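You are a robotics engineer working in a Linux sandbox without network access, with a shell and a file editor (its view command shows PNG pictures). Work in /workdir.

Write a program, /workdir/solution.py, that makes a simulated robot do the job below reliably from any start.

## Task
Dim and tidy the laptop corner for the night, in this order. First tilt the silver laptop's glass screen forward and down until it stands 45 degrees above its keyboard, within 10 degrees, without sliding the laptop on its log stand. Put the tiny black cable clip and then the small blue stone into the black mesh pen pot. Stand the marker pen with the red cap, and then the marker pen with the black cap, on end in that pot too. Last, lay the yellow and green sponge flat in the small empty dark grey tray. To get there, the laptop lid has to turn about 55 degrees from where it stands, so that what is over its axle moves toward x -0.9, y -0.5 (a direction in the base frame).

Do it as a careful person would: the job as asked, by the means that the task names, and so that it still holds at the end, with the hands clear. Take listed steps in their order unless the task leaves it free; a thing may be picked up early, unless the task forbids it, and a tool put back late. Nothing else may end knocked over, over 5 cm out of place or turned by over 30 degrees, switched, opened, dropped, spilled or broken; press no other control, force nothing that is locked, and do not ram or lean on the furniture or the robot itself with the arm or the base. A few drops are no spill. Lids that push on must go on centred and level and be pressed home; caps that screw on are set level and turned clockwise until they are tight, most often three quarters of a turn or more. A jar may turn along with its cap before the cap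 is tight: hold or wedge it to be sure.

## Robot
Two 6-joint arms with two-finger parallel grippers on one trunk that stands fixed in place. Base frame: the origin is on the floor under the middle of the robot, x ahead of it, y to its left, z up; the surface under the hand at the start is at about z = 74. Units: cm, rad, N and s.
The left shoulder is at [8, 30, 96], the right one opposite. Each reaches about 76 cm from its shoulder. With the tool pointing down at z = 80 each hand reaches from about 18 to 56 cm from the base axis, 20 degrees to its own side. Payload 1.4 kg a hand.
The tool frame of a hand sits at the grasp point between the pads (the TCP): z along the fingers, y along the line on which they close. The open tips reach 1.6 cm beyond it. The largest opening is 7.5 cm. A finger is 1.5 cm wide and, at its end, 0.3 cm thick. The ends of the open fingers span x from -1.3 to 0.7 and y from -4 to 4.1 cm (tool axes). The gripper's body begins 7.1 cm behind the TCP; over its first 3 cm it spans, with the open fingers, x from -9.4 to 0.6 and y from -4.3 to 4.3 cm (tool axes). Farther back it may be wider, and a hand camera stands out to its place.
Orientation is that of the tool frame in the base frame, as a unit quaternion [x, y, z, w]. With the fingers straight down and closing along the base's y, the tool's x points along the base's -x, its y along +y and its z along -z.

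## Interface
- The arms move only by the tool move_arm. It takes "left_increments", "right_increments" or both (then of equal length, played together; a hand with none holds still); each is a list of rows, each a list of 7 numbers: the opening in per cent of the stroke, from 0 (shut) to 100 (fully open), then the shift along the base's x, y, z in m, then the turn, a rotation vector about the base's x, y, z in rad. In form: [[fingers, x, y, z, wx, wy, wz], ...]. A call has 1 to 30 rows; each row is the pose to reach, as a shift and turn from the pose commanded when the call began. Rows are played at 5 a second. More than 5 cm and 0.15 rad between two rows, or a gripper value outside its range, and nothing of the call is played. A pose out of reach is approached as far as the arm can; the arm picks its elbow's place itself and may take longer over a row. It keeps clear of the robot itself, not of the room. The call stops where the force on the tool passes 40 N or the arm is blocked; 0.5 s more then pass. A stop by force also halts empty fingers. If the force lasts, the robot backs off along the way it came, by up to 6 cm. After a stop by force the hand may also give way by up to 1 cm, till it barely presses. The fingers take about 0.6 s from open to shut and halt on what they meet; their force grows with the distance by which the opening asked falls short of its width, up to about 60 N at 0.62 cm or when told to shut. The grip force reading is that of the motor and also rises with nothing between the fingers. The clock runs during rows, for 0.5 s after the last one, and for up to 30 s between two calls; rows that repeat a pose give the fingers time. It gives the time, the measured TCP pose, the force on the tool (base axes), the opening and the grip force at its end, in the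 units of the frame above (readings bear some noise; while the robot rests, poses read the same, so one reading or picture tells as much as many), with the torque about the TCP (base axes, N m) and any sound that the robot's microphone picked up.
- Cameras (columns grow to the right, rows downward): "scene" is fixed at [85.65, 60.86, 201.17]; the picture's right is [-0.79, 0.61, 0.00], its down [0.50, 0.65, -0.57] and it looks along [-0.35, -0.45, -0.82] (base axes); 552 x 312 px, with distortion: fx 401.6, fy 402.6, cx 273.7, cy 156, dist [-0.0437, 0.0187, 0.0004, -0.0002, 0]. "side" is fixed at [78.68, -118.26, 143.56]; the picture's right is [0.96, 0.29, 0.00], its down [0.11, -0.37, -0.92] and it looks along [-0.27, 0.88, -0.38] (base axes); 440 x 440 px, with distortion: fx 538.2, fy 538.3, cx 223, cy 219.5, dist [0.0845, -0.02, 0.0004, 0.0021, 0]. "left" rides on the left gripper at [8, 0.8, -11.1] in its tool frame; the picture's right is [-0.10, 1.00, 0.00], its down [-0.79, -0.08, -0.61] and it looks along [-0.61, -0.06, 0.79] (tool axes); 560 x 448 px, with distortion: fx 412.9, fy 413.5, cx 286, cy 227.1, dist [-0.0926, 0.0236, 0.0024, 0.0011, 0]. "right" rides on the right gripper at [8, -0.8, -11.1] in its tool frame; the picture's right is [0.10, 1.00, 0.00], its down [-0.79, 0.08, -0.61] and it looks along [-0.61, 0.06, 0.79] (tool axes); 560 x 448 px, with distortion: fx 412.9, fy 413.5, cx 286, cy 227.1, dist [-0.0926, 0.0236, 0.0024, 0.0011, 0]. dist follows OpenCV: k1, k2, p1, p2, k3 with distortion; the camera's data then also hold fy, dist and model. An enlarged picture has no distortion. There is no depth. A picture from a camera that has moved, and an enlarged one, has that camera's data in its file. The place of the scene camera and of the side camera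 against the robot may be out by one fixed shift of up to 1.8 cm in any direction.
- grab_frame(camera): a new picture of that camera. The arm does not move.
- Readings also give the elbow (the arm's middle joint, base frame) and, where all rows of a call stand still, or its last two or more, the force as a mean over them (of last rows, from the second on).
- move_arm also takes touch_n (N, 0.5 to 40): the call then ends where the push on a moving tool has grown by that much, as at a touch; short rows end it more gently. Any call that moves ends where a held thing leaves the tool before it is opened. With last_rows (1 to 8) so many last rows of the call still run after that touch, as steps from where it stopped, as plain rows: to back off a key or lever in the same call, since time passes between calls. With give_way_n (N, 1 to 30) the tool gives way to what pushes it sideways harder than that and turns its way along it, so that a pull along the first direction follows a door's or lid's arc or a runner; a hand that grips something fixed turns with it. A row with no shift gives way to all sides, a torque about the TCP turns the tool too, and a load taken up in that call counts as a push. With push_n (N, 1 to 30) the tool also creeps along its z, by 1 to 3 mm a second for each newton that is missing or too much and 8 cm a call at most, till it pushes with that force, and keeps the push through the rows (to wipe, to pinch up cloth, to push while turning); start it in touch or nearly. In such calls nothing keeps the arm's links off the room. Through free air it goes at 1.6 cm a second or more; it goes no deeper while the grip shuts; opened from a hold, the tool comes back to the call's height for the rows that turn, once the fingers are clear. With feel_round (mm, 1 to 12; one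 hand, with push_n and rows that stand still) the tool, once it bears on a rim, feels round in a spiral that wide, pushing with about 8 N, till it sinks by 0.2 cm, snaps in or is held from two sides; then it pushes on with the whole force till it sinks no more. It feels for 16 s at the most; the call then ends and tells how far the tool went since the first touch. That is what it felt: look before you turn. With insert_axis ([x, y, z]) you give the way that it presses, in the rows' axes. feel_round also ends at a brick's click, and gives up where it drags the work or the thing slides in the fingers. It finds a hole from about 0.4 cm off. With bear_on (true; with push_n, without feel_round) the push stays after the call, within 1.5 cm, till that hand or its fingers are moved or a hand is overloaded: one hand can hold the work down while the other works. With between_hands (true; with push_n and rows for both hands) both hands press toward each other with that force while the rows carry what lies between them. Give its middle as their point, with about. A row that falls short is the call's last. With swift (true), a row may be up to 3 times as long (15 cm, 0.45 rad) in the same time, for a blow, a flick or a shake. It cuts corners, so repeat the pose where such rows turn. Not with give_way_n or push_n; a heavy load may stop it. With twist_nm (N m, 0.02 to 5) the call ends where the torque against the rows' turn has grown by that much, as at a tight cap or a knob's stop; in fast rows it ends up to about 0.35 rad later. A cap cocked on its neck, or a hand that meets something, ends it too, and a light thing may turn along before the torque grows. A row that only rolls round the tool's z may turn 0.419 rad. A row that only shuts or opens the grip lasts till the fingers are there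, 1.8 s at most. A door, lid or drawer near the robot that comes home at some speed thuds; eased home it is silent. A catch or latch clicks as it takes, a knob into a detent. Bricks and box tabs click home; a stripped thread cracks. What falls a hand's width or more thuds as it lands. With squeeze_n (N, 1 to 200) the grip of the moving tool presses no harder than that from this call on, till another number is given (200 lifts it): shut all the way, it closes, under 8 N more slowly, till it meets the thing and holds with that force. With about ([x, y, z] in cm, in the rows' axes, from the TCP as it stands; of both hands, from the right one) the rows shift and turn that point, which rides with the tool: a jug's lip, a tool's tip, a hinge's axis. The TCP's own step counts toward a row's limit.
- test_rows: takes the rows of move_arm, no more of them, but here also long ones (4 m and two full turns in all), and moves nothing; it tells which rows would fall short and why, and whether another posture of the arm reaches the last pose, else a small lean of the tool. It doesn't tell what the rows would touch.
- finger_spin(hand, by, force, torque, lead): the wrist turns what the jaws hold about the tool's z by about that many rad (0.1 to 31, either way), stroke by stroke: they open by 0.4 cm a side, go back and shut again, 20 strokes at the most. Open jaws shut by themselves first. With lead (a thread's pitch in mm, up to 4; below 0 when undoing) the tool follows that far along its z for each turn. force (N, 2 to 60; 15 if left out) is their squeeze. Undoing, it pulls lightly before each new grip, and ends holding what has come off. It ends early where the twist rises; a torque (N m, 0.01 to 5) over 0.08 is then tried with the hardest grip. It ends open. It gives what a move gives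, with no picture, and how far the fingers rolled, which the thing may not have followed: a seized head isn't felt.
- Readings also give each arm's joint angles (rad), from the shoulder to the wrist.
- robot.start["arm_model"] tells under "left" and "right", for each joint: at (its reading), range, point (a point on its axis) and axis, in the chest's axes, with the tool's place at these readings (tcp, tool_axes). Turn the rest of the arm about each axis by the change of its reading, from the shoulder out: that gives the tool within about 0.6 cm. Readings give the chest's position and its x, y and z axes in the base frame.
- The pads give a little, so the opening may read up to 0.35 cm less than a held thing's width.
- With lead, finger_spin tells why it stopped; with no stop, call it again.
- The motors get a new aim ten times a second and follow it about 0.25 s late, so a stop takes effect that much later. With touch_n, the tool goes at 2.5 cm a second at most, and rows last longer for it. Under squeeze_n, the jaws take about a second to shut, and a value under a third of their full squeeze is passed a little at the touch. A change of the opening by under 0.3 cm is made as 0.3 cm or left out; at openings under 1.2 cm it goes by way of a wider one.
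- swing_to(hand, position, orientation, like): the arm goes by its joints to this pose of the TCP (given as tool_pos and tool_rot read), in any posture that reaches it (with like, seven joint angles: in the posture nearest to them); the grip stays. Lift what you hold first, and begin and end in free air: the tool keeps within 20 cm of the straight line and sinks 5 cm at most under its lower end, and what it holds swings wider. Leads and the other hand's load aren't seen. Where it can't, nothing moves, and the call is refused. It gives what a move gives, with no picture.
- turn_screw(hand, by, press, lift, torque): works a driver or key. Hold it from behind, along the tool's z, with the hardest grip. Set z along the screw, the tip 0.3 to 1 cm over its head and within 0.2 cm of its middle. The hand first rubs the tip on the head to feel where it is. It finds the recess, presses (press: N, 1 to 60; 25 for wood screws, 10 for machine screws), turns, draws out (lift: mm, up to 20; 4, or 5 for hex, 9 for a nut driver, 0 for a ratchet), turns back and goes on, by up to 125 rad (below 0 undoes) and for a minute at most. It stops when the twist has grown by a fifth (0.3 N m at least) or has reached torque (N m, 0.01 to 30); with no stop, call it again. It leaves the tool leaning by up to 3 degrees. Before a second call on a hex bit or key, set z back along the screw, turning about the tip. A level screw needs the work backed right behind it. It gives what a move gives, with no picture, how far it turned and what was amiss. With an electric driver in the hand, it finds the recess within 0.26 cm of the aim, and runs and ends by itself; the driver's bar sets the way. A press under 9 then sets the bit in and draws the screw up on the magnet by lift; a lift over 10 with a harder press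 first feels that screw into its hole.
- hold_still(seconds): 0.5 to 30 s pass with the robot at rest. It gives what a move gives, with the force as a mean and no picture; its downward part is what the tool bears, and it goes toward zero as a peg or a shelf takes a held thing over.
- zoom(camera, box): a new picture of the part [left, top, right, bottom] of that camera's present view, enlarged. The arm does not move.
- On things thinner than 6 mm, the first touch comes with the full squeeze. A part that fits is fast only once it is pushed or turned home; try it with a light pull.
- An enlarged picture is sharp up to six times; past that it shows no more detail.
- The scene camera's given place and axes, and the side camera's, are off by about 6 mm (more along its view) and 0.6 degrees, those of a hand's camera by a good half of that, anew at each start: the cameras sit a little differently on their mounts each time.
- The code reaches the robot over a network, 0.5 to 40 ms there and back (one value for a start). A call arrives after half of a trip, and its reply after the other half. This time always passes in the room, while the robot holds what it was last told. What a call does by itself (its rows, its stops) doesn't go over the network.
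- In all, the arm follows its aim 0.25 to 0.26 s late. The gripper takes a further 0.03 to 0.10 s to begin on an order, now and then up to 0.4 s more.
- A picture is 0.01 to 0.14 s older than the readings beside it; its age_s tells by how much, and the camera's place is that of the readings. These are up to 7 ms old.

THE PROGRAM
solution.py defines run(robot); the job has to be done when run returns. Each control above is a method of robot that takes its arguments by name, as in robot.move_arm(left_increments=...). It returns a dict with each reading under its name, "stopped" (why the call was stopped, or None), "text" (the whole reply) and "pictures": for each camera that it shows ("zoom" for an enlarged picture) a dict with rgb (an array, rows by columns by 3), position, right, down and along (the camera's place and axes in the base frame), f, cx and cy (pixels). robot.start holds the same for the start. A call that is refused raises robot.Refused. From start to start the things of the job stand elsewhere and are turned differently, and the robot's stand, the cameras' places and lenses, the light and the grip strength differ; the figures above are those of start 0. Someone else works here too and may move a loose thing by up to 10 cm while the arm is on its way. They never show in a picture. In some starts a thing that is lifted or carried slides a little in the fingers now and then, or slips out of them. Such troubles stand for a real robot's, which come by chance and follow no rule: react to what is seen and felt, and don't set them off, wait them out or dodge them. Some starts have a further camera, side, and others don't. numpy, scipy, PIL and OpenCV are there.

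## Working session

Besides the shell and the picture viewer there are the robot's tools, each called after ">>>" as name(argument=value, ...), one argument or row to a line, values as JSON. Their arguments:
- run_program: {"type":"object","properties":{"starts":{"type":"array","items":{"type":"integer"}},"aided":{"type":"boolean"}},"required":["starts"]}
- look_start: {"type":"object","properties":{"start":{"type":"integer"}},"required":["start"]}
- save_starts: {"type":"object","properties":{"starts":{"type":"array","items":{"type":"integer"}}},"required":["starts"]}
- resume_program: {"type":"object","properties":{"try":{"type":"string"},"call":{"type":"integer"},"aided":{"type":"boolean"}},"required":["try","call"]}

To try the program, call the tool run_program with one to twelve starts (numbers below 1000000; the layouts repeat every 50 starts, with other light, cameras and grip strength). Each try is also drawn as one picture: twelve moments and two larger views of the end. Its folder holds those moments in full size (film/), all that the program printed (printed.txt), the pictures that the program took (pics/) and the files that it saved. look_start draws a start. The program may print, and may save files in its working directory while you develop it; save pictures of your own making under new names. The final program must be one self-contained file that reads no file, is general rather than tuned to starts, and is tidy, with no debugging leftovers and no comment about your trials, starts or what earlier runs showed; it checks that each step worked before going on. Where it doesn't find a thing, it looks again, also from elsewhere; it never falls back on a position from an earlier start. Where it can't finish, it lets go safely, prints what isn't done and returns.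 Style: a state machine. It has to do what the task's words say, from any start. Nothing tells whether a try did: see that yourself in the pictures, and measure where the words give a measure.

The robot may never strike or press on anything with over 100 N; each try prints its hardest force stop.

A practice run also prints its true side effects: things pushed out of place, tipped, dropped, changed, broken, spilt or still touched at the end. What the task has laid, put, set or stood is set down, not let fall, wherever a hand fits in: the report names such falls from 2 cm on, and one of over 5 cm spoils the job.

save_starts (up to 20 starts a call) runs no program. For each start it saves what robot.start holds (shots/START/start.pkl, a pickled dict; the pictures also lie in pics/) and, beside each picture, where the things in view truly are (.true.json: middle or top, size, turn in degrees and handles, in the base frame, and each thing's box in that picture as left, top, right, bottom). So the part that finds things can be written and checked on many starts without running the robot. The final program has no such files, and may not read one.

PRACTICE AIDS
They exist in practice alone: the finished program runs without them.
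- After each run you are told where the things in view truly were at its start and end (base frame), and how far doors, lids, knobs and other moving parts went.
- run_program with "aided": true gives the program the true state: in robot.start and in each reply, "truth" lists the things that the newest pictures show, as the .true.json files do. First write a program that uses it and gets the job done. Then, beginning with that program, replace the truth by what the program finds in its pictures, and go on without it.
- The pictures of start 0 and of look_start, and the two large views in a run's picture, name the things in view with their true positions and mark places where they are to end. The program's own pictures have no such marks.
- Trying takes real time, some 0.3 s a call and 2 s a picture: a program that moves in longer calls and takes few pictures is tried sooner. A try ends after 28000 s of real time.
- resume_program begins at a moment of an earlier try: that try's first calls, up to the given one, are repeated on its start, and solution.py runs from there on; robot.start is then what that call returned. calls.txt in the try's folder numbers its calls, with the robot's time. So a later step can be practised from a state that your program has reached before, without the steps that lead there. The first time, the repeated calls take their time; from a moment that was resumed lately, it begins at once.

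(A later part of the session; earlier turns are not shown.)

```bash
cd /workdir && cat src/p4_scene.py src/p5_plans.py
```

```text
# ------------------------------------------------------------------------------------ scene

SURE = 0.55                          # the match from which a thing counts as seen
NEARBY = np.array([1.0, 1.0, 0.1, 0.3, 1e-3])


class Scene:
    """What all the pictures tell together: where the things are and how the arms err."""

    def __init__(self, arms):
        self.arms = arms
        self.views = []
        self.things = {}
        self.lying = {}                  # where the clip and the stone lie, from the pot's middle
        self.standing = {}               # points along the markers in the pot, from its middle
        self.blocked = []                # spots at which a marker did not reach the pot's floor
        self.failures = []               # tool poses in which something went wrong
        self.clutter = np.full(MAP_X.shape, 99.0, np.float32)

    def attach(self, thing, view, sighting):
        """Counts the edges round a sighting in one picture as those of this thing."""
        view.outlines[thing] = view.outline(sighting, 3)

    def adjust(self, scales=(6, 3, 2)):
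        """Fits the arms' errors, each picture's joint play and all things to all edges seen."""
        views = [view for view in self.views if view.outlines]
        things = list(dict.fromkeys(thing for view in views for thing in view.outlines))
        sizes = [ARM_ERRORS] * len(self.arms) + [6] * len(views) + [5] * len(things)
        slots = dict(zip([*self.arms, *views, *things], np.split(np.arange(sum(sizes)), np.cumsum(sizes))))
        stiffness = np.concatenate([np.ones(sum(sizes) - 5 * len(things))] + [t.leeway ** -2.0 for t in things])
        for scale in scales:
            strain = np.concatenate([arm.errors for arm in self.arms] + [view.play for view in views]
                                    + [thing.state - thing.expected for thing in things])
            matrix, pull = np.diag(stiffness), stiffness * strain
            for view in views:
                for thing, outline in view.outlines.items():
                    errors, by_state, by_camera = view.misfit(outline, thing)
                    rows = np.c_[by_camera @ view.motion, by_state]
                    slot = np.r_[slots[view.arm], slots[view], slots[thing]]
                    weighted = rows.T * weights(errors, scale)
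                    matrix[np.ix_(slot, slot)] += weighted @ rows
                    pull[slot] += weighted @ errors
            step = -np.linalg.solve(matrix, pull)
            for arm in self.arms:
                arm.calibrate(arm.errors + step[slots[arm]])
            for thing in things:
                thing.state += step[slots[thing]]
            for view in views:
                view.play += step[slots[view]]
            for view in self.views:
                view.camera = view.locate(np.r_[view.arm.errors, view.play])

    def survey(self, views):
        """Calibrates an arm on the plainest things in its pictures, then finds all things in them."""
        find_fingertips(views)
        self.views += views
        for kind in (SPONGE, TRAY, POT, RED_MARKER, STONE):
            finds = [(view, sighting) for view in views
                     for quality, sighting in search(kind, [view], most=2) if quality > SURE]
            groups = [[(view, other) for view, other in finds if sighting.resembles(other)] for _, sighting in finds]
            group = max(groups, key=len, default=[])
            if len(group) > 1:
                thing = group[0][1].copy()
                for view, sighting in group:
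                    sighting.state[3] = thing.state[3] + wrapped(sighting.state[3] - thing.state[3], kind.period)
                    self.attach(thing, view, sighting)
        self.adjust((200, 60, 20, 8, 4, 2, 2))
        for view in views:
            view.outlines.clear()
        for kind in DESK_KINDS:
            self.find(kind, views)
        self.adjust()
        self.map_clutter(views)

    def renew(self, kinds, views):
        """Finds these things anew, wherever they are now; returns those that the pictures do not show."""
        earlier = {kind: self.things.pop(kind) for kind in kinds if kind in self.things}
        self.views += [view for view in views if view not in self.views]
        for view in views:
            view.outlines.clear()
            view.reset()
        missing = {kind for kind in kinds if self.find(kind, views) is None}
        self.things = {**earlier, **self.things}
        self.adjust()
        self.map_clutter(views)
        return missing

    def observe(self, view):
        """Adds a picture; returns the things that it shows about where they were."""
        self.views.append(view)
        sightings = {kind: self.confirm(kind, view) for kind in DESK_KINDS}
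        self.adjust((4, 2))
        return sightings

    def find(self, kind, views):
        """Searches these pictures for a thing, and takes note of it where it is found."""
        others = [thing for other, thing in self.things.items() if other not in (kind, LID)]
        for quality, thing in search(kind, views):
            if quality > SURE and not any(other.covers(thing.state[:3], 0.3) for other in others):
                self.things[kind] = thing
                for view in views:
                    self.confirm(kind, view)
                return thing
        return None

    def confirm(self, kind, view):
        """The thing as this picture shows it, if it shows it about where it was."""
        thing = self.things.get(kind)
        if thing is None or view.sees(thing) < 0.25:
            return None
        sighting = thing.copy()
        seen = fit(sighting, [view], NEARBY) > SURE
        if seen:
            if sighting.distance(thing) > 1.0:
                thing = self.things[kind] = sighting.copy()
            self.attach(thing, view, sighting)
        if kind is POT and (seen or view.sees(thing) < 0.6):
            view.hide(apply(thing.pose, kind.points))
        return sighting if seen else None

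    def find_lid(self, view):
        """The lid as this picture shows it, or None."""
        quality, sighting = search_lid(view)
        if quality < SURE:
            return None
        self.views.append(view)
        self.attach(self.things.setdefault(LID, sighting.copy()), view, sighting)
        self.adjust((100, 30, 10, 4, 2))
        return sighting

    def measure_lid(self, view):
        """The lid's angle in this picture, or None."""
        seeds = [Thing(LID, np.r_[self.things[LID].state[:4], angle]) for angle in np.arange(15, 115, 5) * DEG]
        fits = [refine(seed, [view], (14, 7, 4), np.array([0.7, 0.7, 0.7, 0.03, 0.1])) for seed in seeds]
        lid = max(fits, key=lambda fit: match(fit, [view]))
        if match(lid, [view]) < SURE:
            return None
        self.things[LID].state[4] = lid.state[4]
        return lid.state[4]

    def map_clutter(self, views):
        """Finds, for each cell, how far it is from anything that is neither bare desk nor a known thing."""
        values, shown = from_above(views, "desk", DESK)
        bare = ((values * shown).max(axis=0) > 0.5).astype(np.uint8)
        known = np.zeros_like(bare)
        for kind, thing in self.things.items():
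            if kind is not LID:
                corners = apply(thing.pose, slab(*kind.size[:2], 0.5, 0, 0))[:, :2]
                cv2.fillConvexPoly(known, hull((corners - [MAP_X[0, 0], MAP_Y[0, 0]]) / CELL).astype(np.int32), 1)
        known = cv2.dilate(known, round_brush(7))
        bare = cv2.morphologyEx(bare | known | (MAP_X < 23), cv2.MORPH_CLOSE, round_brush(3))
        _, labels = cv2.connectedComponents(cv2.morphologyEx(bare, cv2.MORPH_OPEN, round_brush(4)))
        free = np.isin(labels, labels[(known > 0) & (labels > 0)]).astype(np.uint8)
        self.clutter = CELL * (cv2.distanceTransform(free, cv2.DIST_L2, 3)
                               - cv2.distanceTransform(1 - free, cv2.DIST_L2, 3))


# ------------------------------------------------------------------------------------ plans

CLUTTER_HEIGHT = 6.5                 # taken for whatever stands on the desk and is not known
AMPLE = 2.5                          # more clearance than this is no better
HOVER = 6.0


@dataclass
class Hold:
    """A thing in the hand: its pose in tool axes and, for a marker, which end is its foot."""
    kind: Kind
    pose: np.ndarray
    foot: int = 0
    width: float = 0.0

    def __post_init__(self):
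        """The fingers centre what they grip, and square it up if it is long."""
        inside = (0, 0, self.kind.size[2] / 2)
        middle, side = apply(self.pose, inside), self.pose[:3, 1]
        if self.kind in (*MARKERS, SPONGE):
            self.pose = turn(*np.cross(side, (0, np.sign(side[1]), 0))) @ self.pose
        self.pose = placed(self.pose, middle * [1, 0, 1], inside)

    def parts(self):
        return [apply(self.pose, part.points) for part in self.kind.parts]

    def ends(self):
        """A marker's foot and head in tool axes."""
        return apply(self.pose, [(end * MARKER_END, 0, MARKER_AXIS) for end in (self.foot, -self.foot)])

    def spheres(self):
        length, width, height = self.kind.size
        radius = min(width, height) / 2
        xs = np.linspace(radius - length / 2, length / 2 - radius, int(length / radius) - 1)
        points = list(product(xs, {radius - width / 2, width / 2 - radius}, (height / 2,)))
        return np.c_[apply(self.pose, points), np.full(len(points), radius)]


def find_in_hand(view, hold):
    """The hold of a marker as the hand's camera shows it: it may have turned between the fingers."""
    grip = np.array([apply(invert(hold.pose), (0, 0, 0))[0], 0, MARKER_AXIS])
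    kind = replace(hold.kind, parts=tuple(replace(part, points=part.points - grip, cue="tone") for part in hold.kind.parts))
    view.camera = invert(hold.pose @ shift(*grip)) @ view.arm.camera_mount()
    view.hidden = hand_mask(view.arm, view.width)
    leeway = np.array([0.5, 0.2, 0.1, 0.02, 0.1])
    fits = [refine(Thing(kind, (0, 0, 0, 0, pitch)), [view], (8, 5, 3), leeway) for pitch in np.arange(-4, 5) * 0.12]
    best = max(fits, key=lambda marker: match(marker, [view]) - 0.2 * abs(marker.state[4]))
    print("in hand", round(match(best, [view]), 2), best.state)
    if match(best, [view]) < 0.35:
        return hold
    return replace(hold, pose=hold.pose @ shift(*grip) @ best.pose @ shift(*-grip))


def behind_mesh(view, hold):
    """Whether the pot's mesh shows in front of a held marker's barrel."""
    points = [(x, y, MARKER_AXIS) for x in np.arange(-5.6, 1.5, 0.05) for y in (-0.3, 0, 0.3)]
    pixels = project(view.arm.lens, view.arm.camera_mount(), apply(hold.pose, points))
    pixels = pixels[sample(hand_mask(view.arm, view.width), pixels, outside=1) == 0]
    grain = np.median(np.linalg.norm(sample(view.map("slope"), pixels), axis=1))
    print("grain", round(grain, 3))
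    return grain > 0.0


def resting(kind, pose):
    return Thing(kind, (*pose[:2, 3], DESK, np.arctan2(pose[1, 0], pose[0, 0]), 0))


@dataclass
class Plan:
    """A pose for the tool, how good it is and how far the fingers are open there."""
    score: float
    pose: np.ndarray
    opening: float = 0.0
    hold: Hold = None


def best_of(plans):
    return max(plans, key=lambda plan: plan.score, default=None)


def outside(excess):
    """The signed distance from a box, given by how much a point exceeds it along each axis."""
    return np.linalg.norm(np.maximum(excess, 0), axis=-1) + np.minimum(excess.max(axis=-1), 0)


class Room:
    """Everything that an arm and its load have to keep clear of."""

    def __init__(self, scene, arm, hold=None, ignore=()):
        self.arm, self.clutter, self.failures = arm, scene.clutter, scene.failures
        self.load = hold.spheres() if hold else np.zeros((0, 4))
        self.pot = scene.things.get(POT)
        boxes = [(shift(-5, 0, 76), (36, 100, 20))]
        for kind, thing in scene.things.items():
            if kind is LID:
                level = shift(*thing.state[:3]) @ turn(z=thing.state[3])
                boxes.append((level @ shift(10.5, 0, -5.2), (24.5, LID_WIDTH + 1, 11)))
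                if kind not in ignore:
                    boxes.append((thing.pose @ shift(x=LID_LENGTH / 2), (LID_LENGTH + 0.5, LID_WIDTH + 0.5, 1.4)))
            elif kind is not POT and kind not in ignore:
                boxes.append((thing.pose @ shift(z=kind.size[2] / 2), kind.size))
        self.boxes = np.array([invert(pose)[:3] for pose, _ in boxes])
        self.halves = np.array([size for _, size in boxes]) / 2
        other = next(other for other in scene.arms if other is not arm)
        self.spheres = np.vstack([other.skin(other.joints, other.width)[-25:],
                                  *(np.c_[points + self.pot.state[:3], np.full(len(points), MARKER_RADIUS)]
                                    for points in scene.standing.values())])

    def distances(self, points):
        """How far each point is from the nearest thing, the desk's top aside."""
        local = np.einsum("bij,pj->pbi", self.boxes[..., :3], points) + self.boxes[..., 3]
        cells = (points[:, :2] - [MAP_X[0, 0], MAP_Y[0, 0]]) / CELL
        clutter = sample(self.clutter, np.clip(cells, 0, np.array(MAP_X.shape[::-1]) - 1))
        distances = [outside(np.abs(local) - self.halves).min(axis=1),
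                     outside(np.c_[clutter, points[:, 2] - DESK - CLUTTER_HEIGHT]),
                     (np.linalg.norm(points[:, None] - self.spheres[:, :3], axis=2) - self.spheres[:, 3]).min(axis=1)]
        if self.pot:
            radius = np.linalg.norm(points[:, :2] - self.pot.state[:2], axis=1)
            wall = np.abs(radius - POT_RADIUS + POT_WALL / 2) - POT_WALL / 2
            distances.append(outside(np.c_[wall, points[:, 2] - DESK - POT_HEIGHT]))
        return np.min(distances, axis=0)

    def clearance(self, joints, width, landing=False):
        """The least gap round the arm and its load. On landing, load and fingertips may meet the desk."""
        skin = self.arm.skin(joints, width)
        hand = skin[:-7]
        column = np.linalg.norm(hand[:, :2] - self.arm.base[:2], axis=1) - hand[:, 3] - 5.0
        if not landing:
            skin = np.r_[skin, np.c_[apply(self.arm.tool(joints), self.load[:, :3]), self.load[:, 3]]]
        above = skin[:, 2] - skin[:, 3] - DESK + (skin[:, 3] < 1.3) * (AMPLE if landing else 0)
        return min((self.distances(skin[:, :3]) - skin[:, 3]).min(), above.min(), column.min())

    def gap(self, poses, width, landing=False):
        """The least clearance in these poses, up to what is ample; far below 0 if one is out of reach."""
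        path = [self.arm.solve(pose) for pose in poses]
        if any(joints is None for joints in path):
            return -99.0
        limit = min(np.min(np.minimum(joints - JOINT_LOW, JOINT_HIGH - joints)) for joints in path)
        return min(AMPLE, 30 * limit, *(self.clearance(joints, width, landing) for joints in path))

    def route(self, goal, width):
        """A joint path to the goal that keeps clear of everything."""
        arm = self.arm

        def raised(joints, height):
            pose = arm.tool(joints)
            inward = -toward(joints[0])
            options = (arm.solve(shift(*(height * share * UP + back * inward)) @ pose)
                       for share in (1, 0.5) for back in (0, 4, 8))
            return next((option for option in options if option is not None), joints)

        def margin(path):
            steps = [arm.joints] + arm.subdivide(arm.joints, path, 2.5)
            gaps = np.array([self.clearance(joints, width) for joints in steps])
            count = np.arange(len(steps))
            needed = np.minimum(np.minimum(gaps[0] + 0.5 * count, gaps[-1] + 0.5 * count[::-1]), AMPLE + 1)
            return (gaps - needed).min() + 0.4

        hubs = [arm.solve(placed(pointing(0, tilt), arm.base + (x, 0, 4))) for x, tilt in ((28, 0.3), (32, 0.9))]
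        paths = [[goal]] + [[raised(arm.joints, height), *hub, raised(goal, height), goal]
                            for hub in ([], hubs[:1], hubs[1:]) for height in (4, 9, 15)]
        best = (-np.inf, None)
        for path in paths:
            best = max(best, (margin(path), path), key=lambda option: option[0])
            if best[0] >= 0:
                break
        if best[0] < -2.0:
            raise Setback("there is no clear way")
        return best[1]

    def distrust(self, pose):
        """What a pose loses by being like those that have failed."""
        steps = [difference(pose, failed) for failed in self.failures]
        return sum(2 * np.exp(-np.linalg.norm(step[:3]) / 2 - np.linalg.norm(step[3:]) / 0.3) for step in steps)

    def bearing(self, point):
        return np.arctan2(*(point[:2] - self.arm.base[:2])[::-1])


def viewpoints(room, thing, width, load=(), like=None):
    """Poses from which the hand's camera sees a thing well, the best first; if possible, turned like a given one."""
    arm, corners = room.arm, apply(thing.pose, thing.kind.points)
    hidden, mount, middle = hand_mask(arm, width, load), arm.camera_mount(), corners.mean(axis=0)
    turns = [(pointing(room.bearing(middle) + turned, tilt), 2 + abs(turned))
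             for turned in (0, -0.5, 0.5, -1.0, 1.0) for tilt in (-0.15, 0.05, 0.25, 0.45)]
    plans = []
    for (pose, cost), distance, pixel in product(turns + ([] if like is None else [(like, 0)]), (23, 28, 34, 41),
                                                 ((286, 100), (286, 135), (130, 120), (440, 120))):
        ray = np.linalg.solve(arm.lens, (*pixel, 1))
        pose = placed(pose, middle, apply(mount, distance * ray / np.linalg.norm(ray)))
        shown = np.mean(sample(hidden, project(arm.lens, pose @ mount, corners), outside=1) == 0)
        if shown < 0.7 or room.gap([pose], width) < AMPLE:
            continue
        sight = np.linspace(middle, apply(pose, mount[:3, 3]), 12)[1:7]
        blocked = thing.kind is not POT and room.distances(sight + [0, 0, 1.5]).min() < 1.5
        plans.append(Plan(20 * shown - 0.1 * distance - cost - abs(pixel[0] - 286) / 200 - 5 * blocked, pose))
    poses = []
    for plan in sorted(plans, key=lambda plan: -plan.score):
        if all(np.linalg.norm((plan.pose @ mount - pose @ mount)[:2, 3]) > 11 for pose in poses):
            poses.append(plan.pose)
    return poses


def pinch(spot, heading, tilt, lean, tip_height, opening):
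    """The pose whose fingers close on a spot, with their lowest corner this high above the desk."""
    pose = turn(z=heading) @ turn(x=lean) @ pointing(0, tilt)
    tips = DESK + tip_height + FINGER_EDGE * abs(np.sin(tilt)) + opening / 2 * abs(np.sin(lean))
    return placed(pose, spot, (0, 0, TIP - (spot[2] - tips) / -pose[2, 2]))


def grasps(room, thing):
    """The ways to take a thing from the desk."""
    kind, yaw = thing.kind, thing.state[3]
    if kind in MARKERS:
        ways = [((end * (MARKER_END - 1.9), 0, MARKER_AXIS), yaw + (end < 0) * np.pi, -end, 0.2 * (end < 0))
                for end in (1, -1)]
        tip_height, openings = 0.1, (4.6, 3.6)
    elif kind is SPONGE:
        ways = [((x, 0, 2.3), yaw + turned, 0, 0.3 * abs(x)) for x in (0, -2, 2) for turned in (0, np.pi)]
        tip_height, openings = 1.6, (STROKE,)
    elif kind is STONE:
        ways = [((0, 0, 1.2), yaw + turned, 0, 0.8 * abs(np.sin(turned))) for turned in np.arange(12) * np.pi / 6]
        tip_height, openings = 0.3, (5.6, 4.8)
    else:
        ways = [((0, 0, 0.7), yaw + turned, 0, 0.5 * abs(np.sin(turned))) for turned in np.arange(4) * np.pi / 2]
        tip_height, openings = 0.15, (4.6, 3.8)
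    plans = []
    for (spot, heading, foot, cost), tilt, lean, opening in product(
            ways, (-0.42, -0.28, -0.14, 0, 0.14, 0.28, 0.42, 0.6), (0,) if kind is SPONGE else (0, -0.2, 0.2), openings):
        pose = pinch(apply(thing.pose, spot), heading, tilt, lean, thing.state[2] - DESK + tip_height, opening)
        gap = room.gap([pose, shift(z=HOVER) @ pose], opening, landing=True)
        if gap > 0:
            cost += 0.3 * (openings[0] - opening) + 5 * abs(lean) + (0 if kind in MARKERS else 1.5 * abs(tilt))
            cost += 0.2 * abs(wrapped(heading - room.bearing(thing.state)))
            cost += room.distrust(pose)
            plans.append(Plan(gap - cost, pose, opening, Hold(kind, invert(pose) @ thing.pose, foot, kind.size[1])))
    return sorted(plans, key=lambda plan: -plan.score)


def plan_lowering(room, hold):
    """The pose that holds a small thing as deep in the pot as the fingers can go and open. The far side
    is best: it leaves the near side of the floor to the markers."""
    rim, opening = np.r_[room.pot.state[:2], DESK + POT_HEIGHT], hold.width + 0.7
    plans = []
    for turned, tilt, depth, far in product((0, -0.3, 0.3), (0.25, 0.4, 0.55, 0.7, 0.85), np.arange(0.5, 4.1, 0.5),
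                                            (0, 0.6, 1.2, 1.8)):
        heading = room.bearing(rim) + turned
        pose = placed(pointing(heading, tilt), rim - depth * UP + far * toward(heading), (0, 0, TIP))
        gap = room.gap([pose, shift(z=depth + 3) @ pose], opening)
        if gap > 0.3:
            plans.append(Plan(depth + 10 * min(gap, 0.8) + 1.3 * far - abs(turned) - room.distrust(pose), pose, opening))
    return best_of(plans)


def floor_room(scene, spots, shafts):
    """How much room a marker's foot has at these spots of the pot's floor, with these markers in it."""
    taken = [(*spot, 1.6 if kind is STONE else 1.2) for kind, spot in scene.lying.items()]
    taken += [(*spot, 0.9) for spot in scene.blocked] + [(*point[:2], 0.9) for points in shafts for point in points]
    taken = np.array(taken + [(99, 99, 0)])
    return (np.linalg.norm(spots[:, None, :2] - taken[:, :2], axis=2) - taken[:, 2]).min(axis=1) - 0.85


def plan_standing(scene, room, hold):
    """The pose that stands a marker on a free spot of the pot's floor, leaning almost on the rim."""
    middle, shafts = room.pot.state[:3], list(scene.standing.values())
    bearing, opening = room.bearing(middle), hold.width + 1.6
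    foot, head = hold.ends()
    axis = (head - foot) / np.linalg.norm(head - foot)
    spots = np.array([radius * toward(bearing + angle) + POT_FLOOR * UP for radius, count in ((0, 1), (1.2, 6), (1.9, 12), (2.4, 16))
                      for angle in np.arange(count) * 2 * np.pi / count])
    free = np.minimum(floor_room(scene, spots, shafts), 0.6) - 0.1 * np.linalg.norm(spots[:, :2], axis=1)
    stances = []
    for index, side in product(np.argsort(-free)[:10], np.arange(12) * np.pi / 6):
        lean = 2.1 * toward(bearing + side) + POT_HEIGHT * UP - spots[index]
        shaft = spots[index] + np.linspace(0, 1.4, 10)[:, None] * lean
        if 1.3 < np.linalg.norm(lean[:2]) < 3.6:
            if shafts:
                spare = np.linalg.norm(shaft[:, None, :2] - shafts[0][:, :2], axis=2).min() - 2 * MARKER_RADIUS
            else:
                spare = floor_room(scene, spots, [shaft]).max() + 0.3 * min(np.cos(side), 0)
            score = 3 * free[index] + 2 * min(spare, 0.6) - 0.3 * np.linalg.norm(lean[:2])
            stances += [(score - 0.5 * abs(turned), spots[index], lean, turned) for turned in (0, -0.35, 0.35, -0.7, 0.7)]
    best = None
    for score, spot, lean, turned in sorted(stances, key=lambda stance: -stance[0]):
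        if best and best.score > score + 2 * 1.0:
            break
        pose = pointing(bearing + turned, np.arctan2(-axis[0], -axis[2]))
        pose = placed(turn(*np.cross(pose[:3, :3] @ axis, lean / np.linalg.norm(lean))) @ pose, middle + spot, foot)
        gap = room.gap([pose], opening, landing=True)
        if gap > 0.25 and room.gap([shift(z=POT_HEIGHT + 2) @ pose], opening) > 0.25:
            best = best_of(filter(None, (best, Plan(score + 2 * min(gap, 1.0) - room.distrust(pose), pose, opening))))
    return best


def plan_laying(room, hold, tray):
    """The pose that lays the sponge in the tray."""
    plans = []
    for turned in (0, np.pi):
        pose = tray.pose @ shift(z=TRAY_FLOOR) @ turn(z=turned) @ invert(hold.pose)
        gap = room.gap([pose, shift(z=HOVER) @ pose], STROKE, landing=True)
        if gap > 0.3:
            plans.append(Plan(gap, pose, STROKE))
    return best_of(plans)


def plan_placing(scene, arm, hold):
    """The pose that takes a held thing to where it belongs, or None."""
    if hold.kind is SPONGE:
        return plan_laying(Room(scene, arm, hold, (SPONGE, TRAY)), hold, scene.things[TRAY])
    room = Room(scene, arm, hold, (hold.kind,))
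    return plan_standing(scene, room, hold) if hold.kind in MARKERS else plan_lowering(room, hold)


def plan_grasp(scene, arm, thing):
    """The best way to take a thing, and whether the thing can then be placed without taking it anew."""
    in_tray = scene.things[TRAY].covers(thing.state[:3], 0)
    options = grasps(Room(scene, arm, ignore=(thing.kind, TRAY if in_tray else None)), thing)
    if thing.kind in (CLIP, STONE) or not options:
        return next(iter(options), None), True
    firsts = {}
    for option in options:
        firsts.setdefault(tuple(np.round(option.hold.pose[[0, 0, 2], [3, 0, 0]] * [0.5, 1, 10])), option)
    pairs = [(option, plan_placing(scene, arm, option.hold)) for option in firsts.values()]
    direct = best_of(replace(option, score=option.score + placing.score) for option, placing in pairs if placing)
    return (direct, True) if direct else (options[0], False)


def plan_setting_down(room, hold, count=12):
    """Poses that put a held thing back on a bare part of the desk, lying as it lay before."""
    plans = []
    for x, y, yaw in product(np.arange(29, 48, 3), np.arange(-45, -10, 3), np.arange(8) * np.pi / 4):
        rest = shift(x, y, DESK + 0.1) @ turn(z=yaw)
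        pose = rest @ invert(hold.pose)
        spheres = hold.spheres()
        free = (room.distances(apply(pose, spheres[:, :3])) - spheres[:, 3]).min()
        if free > 1.5:
            plans.append(Plan(min(free, 4.0) - 0.05 * np.hypot(x - 36, y + 28), pose, hold.width + 1.6))
    plans.sort(key=lambda plan: -plan.score)
    reachable = (plan for plan in plans if room.gap([plan.pose, shift(z=HOVER) @ plan.pose], plan.opening, True) > 1)
    return list(islice(reachable, count))


def plan_tilting(room, lid, angle):
    """Poses in which a finger's straight edge hooks over the lid's top edge and draws it to an angle."""
    touch = (FINGER_EDGE, 0, -1.5)
    plans = []
    for along, turned, tilt in product((0, -5), (0, -0.15, -0.3), np.arange(0.5, 1.2, 0.1)):
        poses = []
        for share in np.linspace(0, 1, 14):
            now = (lid.state[4] + 3 * DEG) * (1 - share) + angle * share
            edge = apply(thing_pose(np.r_[lid.state[:4], now]), (LID_LENGTH, along, 0.3))
            pose = pointing(lid.state[3] + np.pi + turned, tilt * (1 - share) + 0.8 * share)
            poses.append(placed(pose, edge, touch))
        poses = [shift(z=4.5) @ poses[0], *poses, shift(z=5) @ poses[-1]]
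        if room.gap(poses, 0) >= AMPLE:
            plans.append((tilt + 0.02 * abs(along) + 0.3 * abs(turned), poses))
    return min(plans, key=lambda plan: plan[0], default=(0, None))[1]
```

```bash
cd /workdir && cat src/p6_job.py; cat dev/off.py
```

```text
# -------------------------------------------------------------------------------------- job

def stance(x, y, z, heading, tilt):
    return shift(x, y, z) @ pointing(heading, tilt)


DESK_VIEWS = [stance(*values) for values in (
    (40, -28, 96, 0, 0.4), (40, -24, 100, 1.2, 0.4), (32, -44, 98, 0.8, -0.1), (26, -42, 95, 0.7, 0.3),
    (24, -30, 97, 0.2, 0), (22, -10, 98, 0.3, 0), (30, -22, 100, -0.7, 0.1), (32, -26, 100, -1.1, 0.3))]
FURTHER_DESK_VIEWS = [stance(*values) for values in (
    (46, -42, 96, -0.5, 0.2), (50, -30, 97, 0.3, 0.1), (46, -16, 98, 0.9, 0.1), (32, -8, 96, 1.0, 0.1),
    (26, -20, 94, 0.4, -0.3), (28, -44, 95, -0.8, -0.2))]
LID_VIEWS = {"right": [stance(28, -22, 106, 0.8, 1.1), stance(28, -10, 98, 0.9, 1.2), stance(32, -16, 98, 0.8, 1.2)],
             "left": [stance(32, 32, 98, 0, 1.0), stance(24, 26, 106, 0.4, 0.9), stance(32, 20, 98, 0.4, 1.1)]}
REST = {"right": stance(28, -36, 98, 0, 0.2), "left": stance(24, 48, 98, 0.7, 0.2)}

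LID_GOAL, LID_TOLERANCE = 45 * DEG, 6 * DEG
SQUEEZE = {CLIP: 15, STONE: 25, RED_MARKER: 25, BLACK_MARKER: 25, SPONGE: 6}
GRIP_WIDTH = {CLIP: (1.0, 3.0), STONE: (1.8, 3.8), RED_MARKER: (1.2, 2.3), BLACK_MARKER: (1.2, 2.3), SPONGE: (2.0, 7.0)}
STEPS = {LID: "tilt the laptop's screen to 45 degrees", CLIP: "put the cable clip into the pot",
         STONE: "put the blue stone into the pot", RED_MARKER: "stand the marker with the red cap in the pot",
         BLACK_MARKER: "stand the marker with the black cap in the pot", SPONGE: "lay the sponge in the tray"}
MOST_SETBACKS, MOST_STATES, MOST_PROBES = 8, 70, 5       # for each step


class State(Enum):
    SURVEY = auto()
    FIND_LID = auto()
    TILT_LID = auto()
    CHECK_LID = auto()
    SEARCH = auto()
    APPROACH = auto()
    GRASP = auto()
    AIM = auto()
    PUT_IN = auto()
    STAND = auto()
    LAY = auto()
    SET_DOWN = auto()
    CHECK_POT = auto()
    CHECK_TRAY = auto()
    RECOVER = auto()
    FINISH = auto()
    DONE = auto()


class Job:
    """The state machine. Each state is a method of the same name that returns the next state."""

    def __init__(self, robot):
        self.robot = robot
        self.right, self.left = Arm(robot, "right"), Arm(robot, "left")
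        self.scene = Scene([self.right, self.left])
        self.todo = list(STEPS)
        self.plan = None
        self.hold = None
        self.feet = {}                   # the end that each marker in the pot stands on
        self.setbacks = self.states = 0

    def run(self):
        state = State.SURVEY
        while state is not State.DONE:
            self.states += 1
            try:
                state = getattr(self, state.name.lower())()
            except (Setback, self.robot.Refused) as trouble:
                print(f"Setback in {state.name}: {trouble}")
                self.setbacks += 1
                state = State.DONE if state is State.FINISH else State.RECOVER
            if state is not State.DONE and (self.setbacks > MOST_SETBACKS or self.states > MOST_STATES):
                state = State.FINISH
        for kind in self.todo:
            print(f"Not done: {STEPS[kind]}.")

    # Helpers

    @property
    def kind(self):
        return self.todo[0]

    @property
    def target(self):
        return TRAY if self.kind is SPONGE else POT

    @property
    def load(self):
        return self.hold.parts() if self.hold else ()

    def step_done(self):
        print(f"Done: {STEPS[self.todo.pop(0)]}.")
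        self.setbacks = self.states = 0
        return State.APPROACH if self.todo else State.FINISH

    def room(self, arm, *ignore):
        return Room(self.scene, arm, self.hold if arm is self.right else None, ignore)

    def go(self, arm, pose, *ignore):
        goal = arm.solve(pose)
        if goal is None:
            raise Setback("a pose is out of reach")
        arm.follow(self.room(arm, *ignore).route(goal, max(arm.width, arm.opening)))

    def look(self, arm):
        picture = self.robot.grab_frame(camera=arm.side)["pictures"][arm.side]
        return View(arm, picture, self.load if arm is self.right else ())

    def tour(self, arm, poses):
        """Pictures from those of the poses that are clear, one after the other."""
        for pose in poses:
            if self.room(arm).gap([pose], arm.width) > 1.5:
                self.go(arm, pose)
                yield self.look(arm)

    def sight(self, kind):
        """Takes a picture, brings the scene up to date with it and returns a thing as it lies from the hand."""
        view = self.look(self.right)
        sighting = self.scene.observe(view).get(kind)
        if sighting:
            view.play[:] = 0
            view.reset()
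            fit(sighting, [view], NEARBY)
        return sighting

    def inspect(self, kind):
        """Two pictures of the pot or the tray from different sides."""
        self.right.opening = STROKE
        poses = viewpoints(self.room(self.right, kind if kind is TRAY else None), self.scene.things[kind], STROKE)
        views = list(self.tour(self.right, poses[:2]))
        if not views:
            raise Setback(f"the {kind.name} can't be looked at")
        return views

    def let_go(self, opening, retreat):
        """Opens the fingers where they are and withdraws them by this vector."""
        self.right.grip(opening)
        self.hold = None
        self.right.slide(shift(*retreat) @ self.right.tool(), pace=1.5)

    # The lid

    def survey(self):
        self.left.opening = 0
        self.left.slide(placed(self.left.tool(), np.array([26, self.left.tool()[1, 3], 95])))
        self.scene.survey(list(self.tour(self.right, DESK_VIEWS)))
        return State.FIND_LID

    def find_lid(self):
        for arm in (self.right, self.left):
            arm.opening = 0
            sightings = (self.scene.find_lid(view) for view in self.tour(arm, LID_VIEWS[arm.side]))
            if not list(islice(filter(None, sightings), 2)):
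                raise Setback(f"the {arm.side} camera does not show the laptop's screen")
        return State.TILT_LID

    def tilt_lid(self):
        arm, lid = self.left, self.scene.things[LID]
        poses = plan_tilting(self.room(arm, LID), lid, LID_GOAL - DEG)
        if poses is None:
            raise Setback("the lid is out of reach")
        self.go(arm, poses[0])
        arm.slide(poses[0], within=0.7)
        if arm.lower(poses[1], within=0.7) > 1.5:
            raise Setback("the fingers did not get behind the lid")
        self.scene.things[LID] = Thing(LID, np.r_[lid.state[:4], LID_GOAL])
        arm.follow([arm.solve(pose) for pose in poses[2:-1]], pace=1.0)
        arm.slide(poses[-1])
        self.go(arm, REST["left"])
        return State.CHECK_LID

    def check_lid(self):
        angles = (self.scene.measure_lid(view) for view in self.tour(self.right, LID_VIEWS["right"][::-1]))
        angle = next(filter(None, angles), None)
        if angle is None:
            raise Setback("the laptop's screen does not show")
        print(f"The screen stands at {angle / DEG:.0f} degrees.")
        if angle > LID_GOAL + LID_TOLERANCE:
            return State.TILT_LID
        return self.step_done() if angle > LID_GOAL - 10 * DEG else State.FINISH

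    # Taking a thing

    def search(self):
        """Looks over the whole desk for what the present step needs."""
        kinds = [kind for kind in DESK_KINDS if kind in (POT, TRAY, *self.todo) and not (self.hold and kind is self.kind)]
        if not self.hold:
            self.right.opening = STROKE
        views = []
        for poses in (DESK_VIEWS, FURTHER_DESK_VIEWS):
            views += self.tour(self.right, poses)
            missing = {self.kind, self.target} & self.scene.renew(kinds, views)
            if not missing:
                return State.AIM if self.hold else State.APPROACH
        self.setbacks += 3
        raise Setback(f"the {missing.pop().name} is not to be found")

    def approach(self):
        arm, kind = self.right, self.kind
        if not {kind, POT, TRAY} <= self.scene.things.keys():
            return State.SEARCH
        thing = self.scene.things[kind].copy()
        plan = self.plan = plan_grasp(self.scene, arm, thing)[0]
        if plan is None:
            raise Setback(f"there is no way to take the {kind.name}")
        arm.opening = plan.opening
        grip = invert(thing.pose) @ plan.pose
        for pose in (*viewpoints(self.room(arm, kind), thing, plan.opening, like=plan.pose)[:1], None):
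            self.go(arm, shift(z=HOVER) @ plan.pose if pose is None else pose)
            sighting = self.sight(kind)
            if sighting is None:
                return State.SEARCH
            if sighting.distance(thing) > 1.2:
                return State.APPROACH
            sighting.state[2] = thing.state[2]
            if kind is STONE:
                sighting.state[3] = thing.state[3]
            plan.pose = sighting.pose @ grip
        return State.GRASP

    def grasp(self):
        arm, plan, kind = self.right, self.plan, self.kind
        if arm.lower(shift(z=2.5) @ plan.pose, within=0.15, pace=2.0) > 0.8 or arm.lower(plan.pose, within=0.2) > 0.8:
            self.scene.failures.append(plan.pose)
            raise Setback(f"the fingers did not get round the {kind.name}")
        missed = invert(arm.tool()) @ plan.pose
        arm.grip(0, squeeze_n=SQUEEZE[kind])
        narrowest, widest = GRIP_WIDTH[kind]
        if not narrowest < arm.width < widest:
            arm.grip(plan.opening)
            raise Setback(f"the fingers missed the {kind.name}")
        self.hold = Hold(kind, missed @ plan.hold.pose, plan.hold.foot, arm.width)
        del self.scene.things[kind]
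        arm.slide(shift(z=HOVER) @ plan.pose, pace=1.5)
        return State.AIM

    # Placing it

    def aim(self):
        """Makes sure where the pot or the tray is."""
        arm, target = self.right, self.scene.things[self.target]
        plan = plan_placing(self.scene, arm, self.hold)
        if plan is None:
            return State.SET_DOWN
        like = plan.pose if self.kind is SPONGE else None
        poses = viewpoints(self.room(arm, self.target if like is not None else None), target, arm.width, self.load, like)
        for pose in poses[:2]:
            self.go(arm, pose)
            sighting = self.sight(self.target)
            if sighting:
                self.scene.things[self.target] = sighting.copy()
                return State.LAY if self.kind is SPONGE else State.STAND if self.kind in MARKERS else State.PUT_IN
        return State.SEARCH

    def put_in(self):
        arm, pot = self.right, self.scene.things[POT].copy()
        plan = plan_placing(self.scene, arm, self.hold)
        if plan is None:
            return State.SET_DOWN
        above = (DESK + POT_HEIGHT + 3 - apply(plan.pose, (0, 0, TIP))[2]) * UP
        self.go(arm, shift(*above) @ plan.pose)
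        sighting = self.sight(POT)
        if sighting is None or sighting.distance(pot) > 1.5:
            raise Setback("the pot is not where it was")
        pose = shift(*(sighting.state - pot.state)[:2]) @ plan.pose
        arm.slide(shift(*above - 2 * UP) @ pose, within=0.2)
        if arm.lower(pose, within=0.5) > 1.0 or arm.width < self.hold.width - 0.6:
            self.scene.failures.append(pose)
            raise Setback(f"the {self.kind.name} did not get into the pot")
        self.let_go(plan.opening, above)
        arm.grip(0)
        if arm.width > 0.5:
            self.hold = replace(self.plan.hold, width=arm.width)
            raise Setback(f"the {self.kind.name} stayed in the fingers")
        return State.CHECK_POT

    def stand(self):
        arm, scene = self.right, self.scene
        plan = plan_placing(scene, arm, self.hold)
        if plan is None:
            return State.SET_DOWN
        foot, above = self.hold.ends()[0], shift(z=POT_HEIGHT + 2) @ plan.pose
        self.go(arm, above)
        self.hold = find_in_hand(self.look(arm), self.hold)
        slipped = plan.pose[:3, :3] @ (self.hold.ends()[0] - foot)
        if np.linalg.norm(slipped) > 0.6:
            return State.STAND
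        pose = shift(*-slipped) @ plan.pose
        arm.slide(shift(z=POT_HEIGHT) @ pose, within=0.25)
        short = arm.lower(shift(z=3.2) @ pose, within=0.25, pace=2.0)
        short = 3.2 + short if short > 0.6 else arm.lower(pose)
        print("short", round(short, 2))
        if short > 3.2 or not behind_mesh(self.look(arm), self.hold):
            arm.slide(above)
            scene.failures.append(pose)
            raise Setback(f"the {self.kind.name} did not get into the pot")
        if short > 0.8 and len(scene.blocked) < MOST_PROBES:
            scene.blocked.append((apply(plan.pose, foot) - scene.things[POT].state[:3])[:2])
            arm.slide(above)
            return State.STAND
        self.feet[self.kind] = self.hold.foot
        ends = apply(arm.tool(), self.hold.ends())
        scene.standing[self.kind] = np.linspace(*ends, 18) - scene.things[POT].state[:3]
        scene.blocked.clear()
        self.let_go(plan.opening, (ends[1] - ends[0]) * 0.45)
        return State.CHECK_POT

    def lay(self):
        arm = self.right
        plan = plan_placing(self.scene, arm, self.hold)
        if plan is None:
            return State.SET_DOWN
        self.go(arm, shift(z=HOVER) @ plan.pose, TRAY)
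        self.look(arm)
        arm.slide(shift(z=2.0) @ plan.pose, within=0.15)
        self.look(arm)
        if arm.lower(plan.pose, within=0.2) > 0.7:
            raise Setback("the sponge did not get into the tray")
        self.let_go(plan.opening, HOVER * UP)
        return State.CHECK_TRAY

    def set_down(self):
        """Puts the held thing on a bare part of the desk, where it can be taken in a better way."""
        arm, hold = self.right, self.hold
        plans = plan_setting_down(self.room(arm), hold)
        if not plans:
            raise Setback("there is no bare place on the desk")
        rests = [(plan, resting(hold.kind, plan.pose @ hold.pose)) for plan in plans]
        handy = (rest for rest in rests if plan_grasp(self.scene, arm, rest[1])[1])
        plan, thing = next(handy, rests[0])
        self.go(arm, shift(z=HOVER) @ plan.pose)
        arm.slide(shift(z=2.0) @ plan.pose, within=0.3)
        arm.lower(plan.pose, within=0.2)
        self.let_go(plan.opening, HOVER * UP)
        self.scene.things[hold.kind] = thing
        return State.APPROACH

    # Checks

    def check_pot(self):
        scene, views = self.scene, self.inspect(POT)
        pot = scene.things[POT].copy()
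        if fit(pot, views, NEARBY) < 0.8 * SURE:
            raise Setback("the pot is not where it was")
        scene.things[POT] = pot.copy()
        if self.kind in MARKERS:
            for kind, foot in self.feet.items():
                quality, points = search_standing(kind, foot, views, pot)
                print("standing", kind.name, round(quality, 2), points[[0, -1]] - pot.state[:3])
                scene.standing[kind] = points - pot.state[:3]
                for view in views:
                    view.hide((points[:, None] + disc(0.6, 0, 0)).reshape(-1, 3))
        else:
            scene.lying = search_pot_floor(views, pot, self.kind is STONE)
            print("lying", {k.name: v for k, v in scene.lying.items()})
        return self.step_done()

    def check_tray(self):
        self.inspect(TRAY)
        return self.step_done()

    # Setbacks and the end

    def recover(self):
        """Lifts the hands clear and takes stock."""
        for arm in (self.left, self.right):
            if self.room(arm).clearance(arm.joints, arm.width) < 1.0:
                arm.lower(shift(z=HOVER) @ arm.tool(), pace=2.0)
        if self.kind is LID:
            if LID not in self.scene.things:
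                return State.FIND_LID
            self.go(self.left, REST["left"])
            return State.CHECK_LID
        if self.hold:
            self.right.grip(0, squeeze_n=SQUEEZE[self.kind])
            if self.right.width > GRIP_WIDTH[self.kind][0]:
                return State.AIM
            self.hold = None
        return State.SEARCH

    def finish(self):
        if self.hold:
            self.set_down()
        for arm in (self.right, self.left):
            self.go(arm, REST[arm.side])
        return State.DONE


def run(robot):
    Job(robot).run()
import sys,pickle,time,json; sys.path[:0]=['/workdir','/workdir/dev']
from main import *
import main
from e2 import things
np.set_printoptions(precision=2,suppress=True,linewidth=170)
class R: pass
NAMES={CLIP:'cable clip',STONE:'blue stone',RED_MARKER:'marker pen',BLACK_MARKER:'marker pen',SPONGE:'sponge',TRAY:'parts tray',POT:'pen pot'}
def true_things(truth):
    T=things(truth); o={}
    for K in DESK_KINDS:
        tt=[t for t in T if t[0]==NAMES[K]]
        if tt: t=tt[-1] if K is BLACK_MARKER else tt[0]; o[K]=Thing(K,(*t[1],DESK,t[2],0))
    for t in truth:
        if t['name']=='laptop lid': o[LID]=Thing(LID,(*t['pivot'],np.radians(210),np.radians(t['now'])))
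    return o
def load(d):
    L=pickle.load(open(f'/workdir/runs/{d}/log.pkl','rb')); rb=R(); rb.start=L[0]['r']; return L,{s:Arm(rb,s) for s in('right','left')}
def views(L,arms):
    for o in L[1:]:
        if o['name']=='move_arm':
            for a in arms.values(): a.read(o['r'])
        if o['name']=='grab_frame' and o['args']['camera'] in arms:
            s=o['args']['camera']; yield View(arms[s],o['r']['pictures'][s])
def draw(v,ths,label=''):
    im=np.clip(v.rgb[:,:,::-1]*1.3,0,255).astype(np.uint8); im[v.hidden>0]//=2
    for t in ths:
        for p in [x.points for x in t.kind.parts]: cv2.polylines(im,[(hull(v.project(apply(t.pose,p)))*16).astype(np.int32)],True,(0,255,255),1,cv2.LINE_AA,4)
    cv2.putText(im,label,(5,440),0,.8,(0,255,255)); return im
def sheet(ims,n=4,f=.75,name='a'):
    ims=[cv2.resize(i,None,fx=f,fy=f,interpolation=cv2.INTER_AREA) for i in ims]; ims+=[ims[0]*0]*(-len(ims)%n)
    cv2.imwrite(f'/workdir/view/{name}.png',np.vstack([np.hstack(ims[i:i+n]) for i in range(0,len(ims),n)]))
def crop(v,t,half,size=280,reach=4,gain=1.6):
    u=v.project(t.state[:3]+[0,0,t.kind.size[2]/2]); h=half*413/np.linalg.norm(t.state[:3]-v.camera[:3,3]); k=size/2/h
    M=np.array([[k,0,size/2-k*u[0]],[0,k,size/2-k*u[1]]]); im=np.clip(v.rgb[:,:,::-1]*gain,0,255).astype(np.uint8); im[v.hidden>0]//=2
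    im=cv2.warpAffine(im,M,(size,size),flags=cv2.INTER_CUBIC); f=lambda p:p@M[:,:2].T+M[:,2]
    for p in [x.points for x in t.kind.parts]: cv2.polylines(im,[(hull(f(v.project(apply(t.pose,p))))*16).astype(np.int32)],True,(0,255,255),1,cv2.LINE_AA,4)
    for p in f(v.outline(t,reach).pixels): cv2.circle(im,tuple(p.round().astype(int).tolist()),2,(0,0,255),-1)
    c=v.colours(t,t.kind.parts[0]); cv2.putText(im,f'{match(t,[v]):.2f} c{c.mean() if len(c) else 0:.2f}',(3,14),0,.5,(255,0,255)); return im
def calibrated(d,n=8):
    """views calibrated on the true things"""
    L,arms=load(d); T=true_things(L[0]['r']['truth']); S=Scene(list(arms.values())); g=views(L,arms); V=[next(g) for _ in range(n)]
    S.survey(V)
    for t in T.values(): t.leeway=np.array([.05,.05,.03,.01,1e-3])
    for it in range(3):
        for v in V:
            v.outlines={}; v.reset()
            for K in DESK_KINDS:
                s=refine(T[K].copy(),[v],(10,6,4),NEARBY)
                if match(s,[v])>.45: v.outlines[T[K]]=v.outline(s,3)
        S.adjust()
    return S,T,V

def shot_truth(st):
    import glob
    best=[]
    for f in sorted(glob.glob(f'/workdir/shots/{st}/pics/*.true.json')):
        for t in json.load(open(f))['things']:
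            key=(t['name'],str(t.get('centre',t.get('top'))))
            if key not in [k for k,_ in best]: best.append((key,t))
    sc=json.load(open(f'/workdir/shots/{st}/pics/000_scene.true.json'))['things']
    keys=[(t['name'],str(t.get('centre',t.get('top')))) for t in sc]
    return sc+[t for k,t in best if k not in keys]
KINDS={k.name:k for k in (*DESK_KINDS,LID)}
class Log:
    def __init__(s,d):
        s.L=pickle.load(open(f'/workdir/runs/{d}/log.pkl','rb')); s.rb=R(); s.rb.start=s.L[0]['r']
    def frames(s): return [i for i,o in enumerate(s.L) if 'ctx' in o]
    def state(s,i): return [n for o in s.L[:i] for n in o.get('states',[])][-1]
    def hold(s,i):
        h=s.L[i]['ctx']['hold']; return h and Hold(KINDS[h[0]],*h[1:])
    def things(s,i): return {KINDS[k]:Thing(KINDS[k],v) for k,v in s.L[i]['ctx']['things'].items()}
    def truth(s,i): return s.L[i]['r'].get('truth',[])
    def view(s,i,load=True):
        c=s.L[i]['ctx']; a=Arm(s.rb,c['side']); a.mount,a.mount_leeway=c['mount'],c['leeway']; a.calibrate(c['errors'])
        a.read([o for o in s.L[:i] if o['name'] in('move_arm','start')][-1]['r']); h=s.hold(i)
        return View(a,s.L[i]['r']['pictures'][c['side']],h.parts() if h and load and c['side']=='right' else ())
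def raw(v,label='',gain=1.3,gamma=1):
    im=np.clip(255*(v.rgb[:,:,::-1]/255)**gamma*gain,0,255).astype(np.uint8); cv2.putText(im,label,(5,440),0,.8,(0,255,255)); return im
```

```bash
cd /workdir/dev && cat t11.py && python3 t11.py 013_start1 | tail -15 && cat t21.py && cat t9.py
```

```text
from off import *
G=Log(sys.argv[1]); ids=[int(a) for a in sys.argv[2:]]
if not ids: print([(i,G.state(i)) for i in G.frames()])
else: sheet([raw(G.view(i),str(i),1.1,.6) for i in ids],n=3,f=.9)
[(3, 'survey'), (5, 'survey'), (7, 'survey'), (9, 'survey'), (11, 'survey'), (13, 'survey'), (15, 'survey'), (17, 'survey'), (19, 'find_lid'), (21, 'find_lid'), (23, 'find_lid'), (25, 'find_lid'), (33, 'check_lid'), (44, 'check_lid'), (46, 'approach'), (48, 'approach'), (60, 'aim'), (62, 'put_in'), (72, 'check_pot'), (74, 'check_pot'), (76, 'approach'), (78, 'approach'), (88, 'aim'), (90, 'put_in'), (98, 'aim'), (100, 'put_in'), (102, 'aim'), (104, 'put_in'), (106, 'aim'), (108, 'put_in'), (110, 'aim'), (112, 'put_in'), (114, 'aim'), (116, 'aim'), (118, 'put_in'), (120, 'aim'), (122, 'put_in'), (124, 'aim'), (126, 'put_in'), (128, 'aim'), (130, 'put_in'), (132, 'aim'), (134, 'aim'), (136, 'put_in'), (138, 'aim'), (140, 'put_in'), (142, 'aim'), (144, 'put_in'), (146, 'aim'), (148, 'put_in'), (150, 'aim'), (152, 'put_in'), (154, 'aim'), (156, 'aim'), (158, 'put_in'), (160, 'aim'), (162, 'put_in'), (164, 'aim'), (166, 'put_in'), (173, 'check_pot'), (175, 'check_pot'), (177, 'approach'), (179, 'approach'), (191, 'aim'), (193, 'stand'), (202, 'stand'), (206, 'check_pot'), (208, 'check_pot'), (210, 'approach'), (212, 'approach'), (218, 'aim'), (220, 'stand'), (227, 'stand'), (231, 'check_pot'), (233, 'check_pot'), (235, 'approach'), (237, 'approach'), (243, 'aim'), (245, 'lay'), (250, 'lay'), (257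, 'check_tray'), (259, 'check_tray')]
from off import *
G=Log('013_start1')
for i in (193,220): v=G.view(i); find_in_hand(v,G.hold(i))
for i in (193,202,220,227): behind_mesh(G.view(i),G.hold(i))
for ids,st in (((72,74),0),((173,175),1),((60,),0)):
    V=[G.view(i) for i in ids]; pot=G.things(ids[0])[POT]; print(fit(pot,V,NEARBY),{k.name:v for k,v in search_pot_floor(V,pot,st).items()})
for ids in ((173,175),(206,208),(231,233)):
    V=[G.view(i) for i in ids]; pot=G.things(ids[0])[POT]; fit(pot,V,NEARBY)
    for K in MARKERS:
        t=time.time(); q,p=search_standing(K,-1,V,pot); print(ids,K.name,round(q,2),p[0]-pot.state[:3],p.mean(0)-pot.state[:3],round(time.time()-t,1))
        if q>.4: [v.hide((p[:,None]+disc(.6,0,0)).reshape(-1,3)) for v in V]
from off import *
from multiprocessing import Pool
def setup(st):
    rb=R(); rb.start=pickle.load(open(f'../shots/{st}/start.pkl','rb')); A=Arm(rb,'right'); L=Arm(rb,'left'); S=Scene([A,L]); S.things=true_things(shot_truth(st))
    px,py=S.things[LID].state[:2]
    free=((MAP_X<px+5)&(np.hypot(MAP_X-px+15.8,MAP_Y-py+80)>5.5)&(np.hypot(MAP_X-px+6,MAP_Y-py+72)>5.5)).astype(np.uint8)
    S.clutter=CELL*(cv2.distanceTransform(free,cv2.DIST_L2,3)-cv2.distanceTransform(1-free,cv2.DIST_L2,3))
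    return S,A,L
def desc(A,p):
    return 'none' if p is None else f'{p.score:.1f}/t{np.arccos(-p.pose[2,2]):.2f}'
def one(st):
    t0=time.time(); S,A,L=setup(st); out=f'{st:2d} '
    if len(S.things)<8: return out+'missing truth'
    P=plan_tilting(Room(S,L,ignore=(LID,)),S.things[LID],46*DEG); out+='lid '+('none' if P is None else f'{np.arccos(-P[1][2,2]):.1f}')
    S.things[LID].state[4]=45*DEG; L.joints=L.solve(placed(pointing(.7),np.array([24,48,98.])))
    for K in (CLIP,STONE,RED_MARKER,BLACK_MARKER,SPONGE):
        G=sorted(grasps(Room(S,A,ignore=(K,)),S.things[K]),key=lambda p:-p.score); S.things.pop(K); out+=' | '
        if not G: out+='NOGRASP'; continue
        best=None; seen={}
        for g in G:
            g.hold.width={CLIP:1.6,STONE:2.7}.get(K,1.9); room=Room(S,A,g.hold,(TRAY,) if K is SPONGE else ())
            key=round(float(g.hold.pose[2,0]*g.hold.foot),1) if K in MARKERS else 0 if K is not SPONGE else id(g)
            if key not in seen: seen[key]=plan_standing(room,g.hold) if K in MARKERS else plan_laying(room,g.hold,S.things[TRAY]) if K is SPONGE else plan_lowering(room,g.hold)
            p=seen[key]
            if p and (best is None or g.score+p.score>best[0].score+best[1].score): best=(g,p)
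        if not best: out+='NOPLACE '+desc(A,G[0]); continue
        g,p=best; out+=desc(A,g)+' '+desc(A,p)
        if K in (CLIP,STONE): out+=f' d{83.8-apply(p.pose,(0,0,TIP))[2]:.1f}'
        if K in MARKERS: S.standing.append(np.c_[np.linspace(*apply(p.pose,g.hold.ends()),12),np.full(12,.95)])
    return out+f' {time.time()-t0:.0f}s'
if __name__=='__main__':
    with Pool(2) as p:
        for o in p.imap(one,range(int(sys.argv[1]),int(sys.argv[2]))): print(o,flush=True)
```

```bash
cd /workdir/dev && python3 t11.py 013_start1 243 245 250 257 259 237
```

```text
(no output)
```

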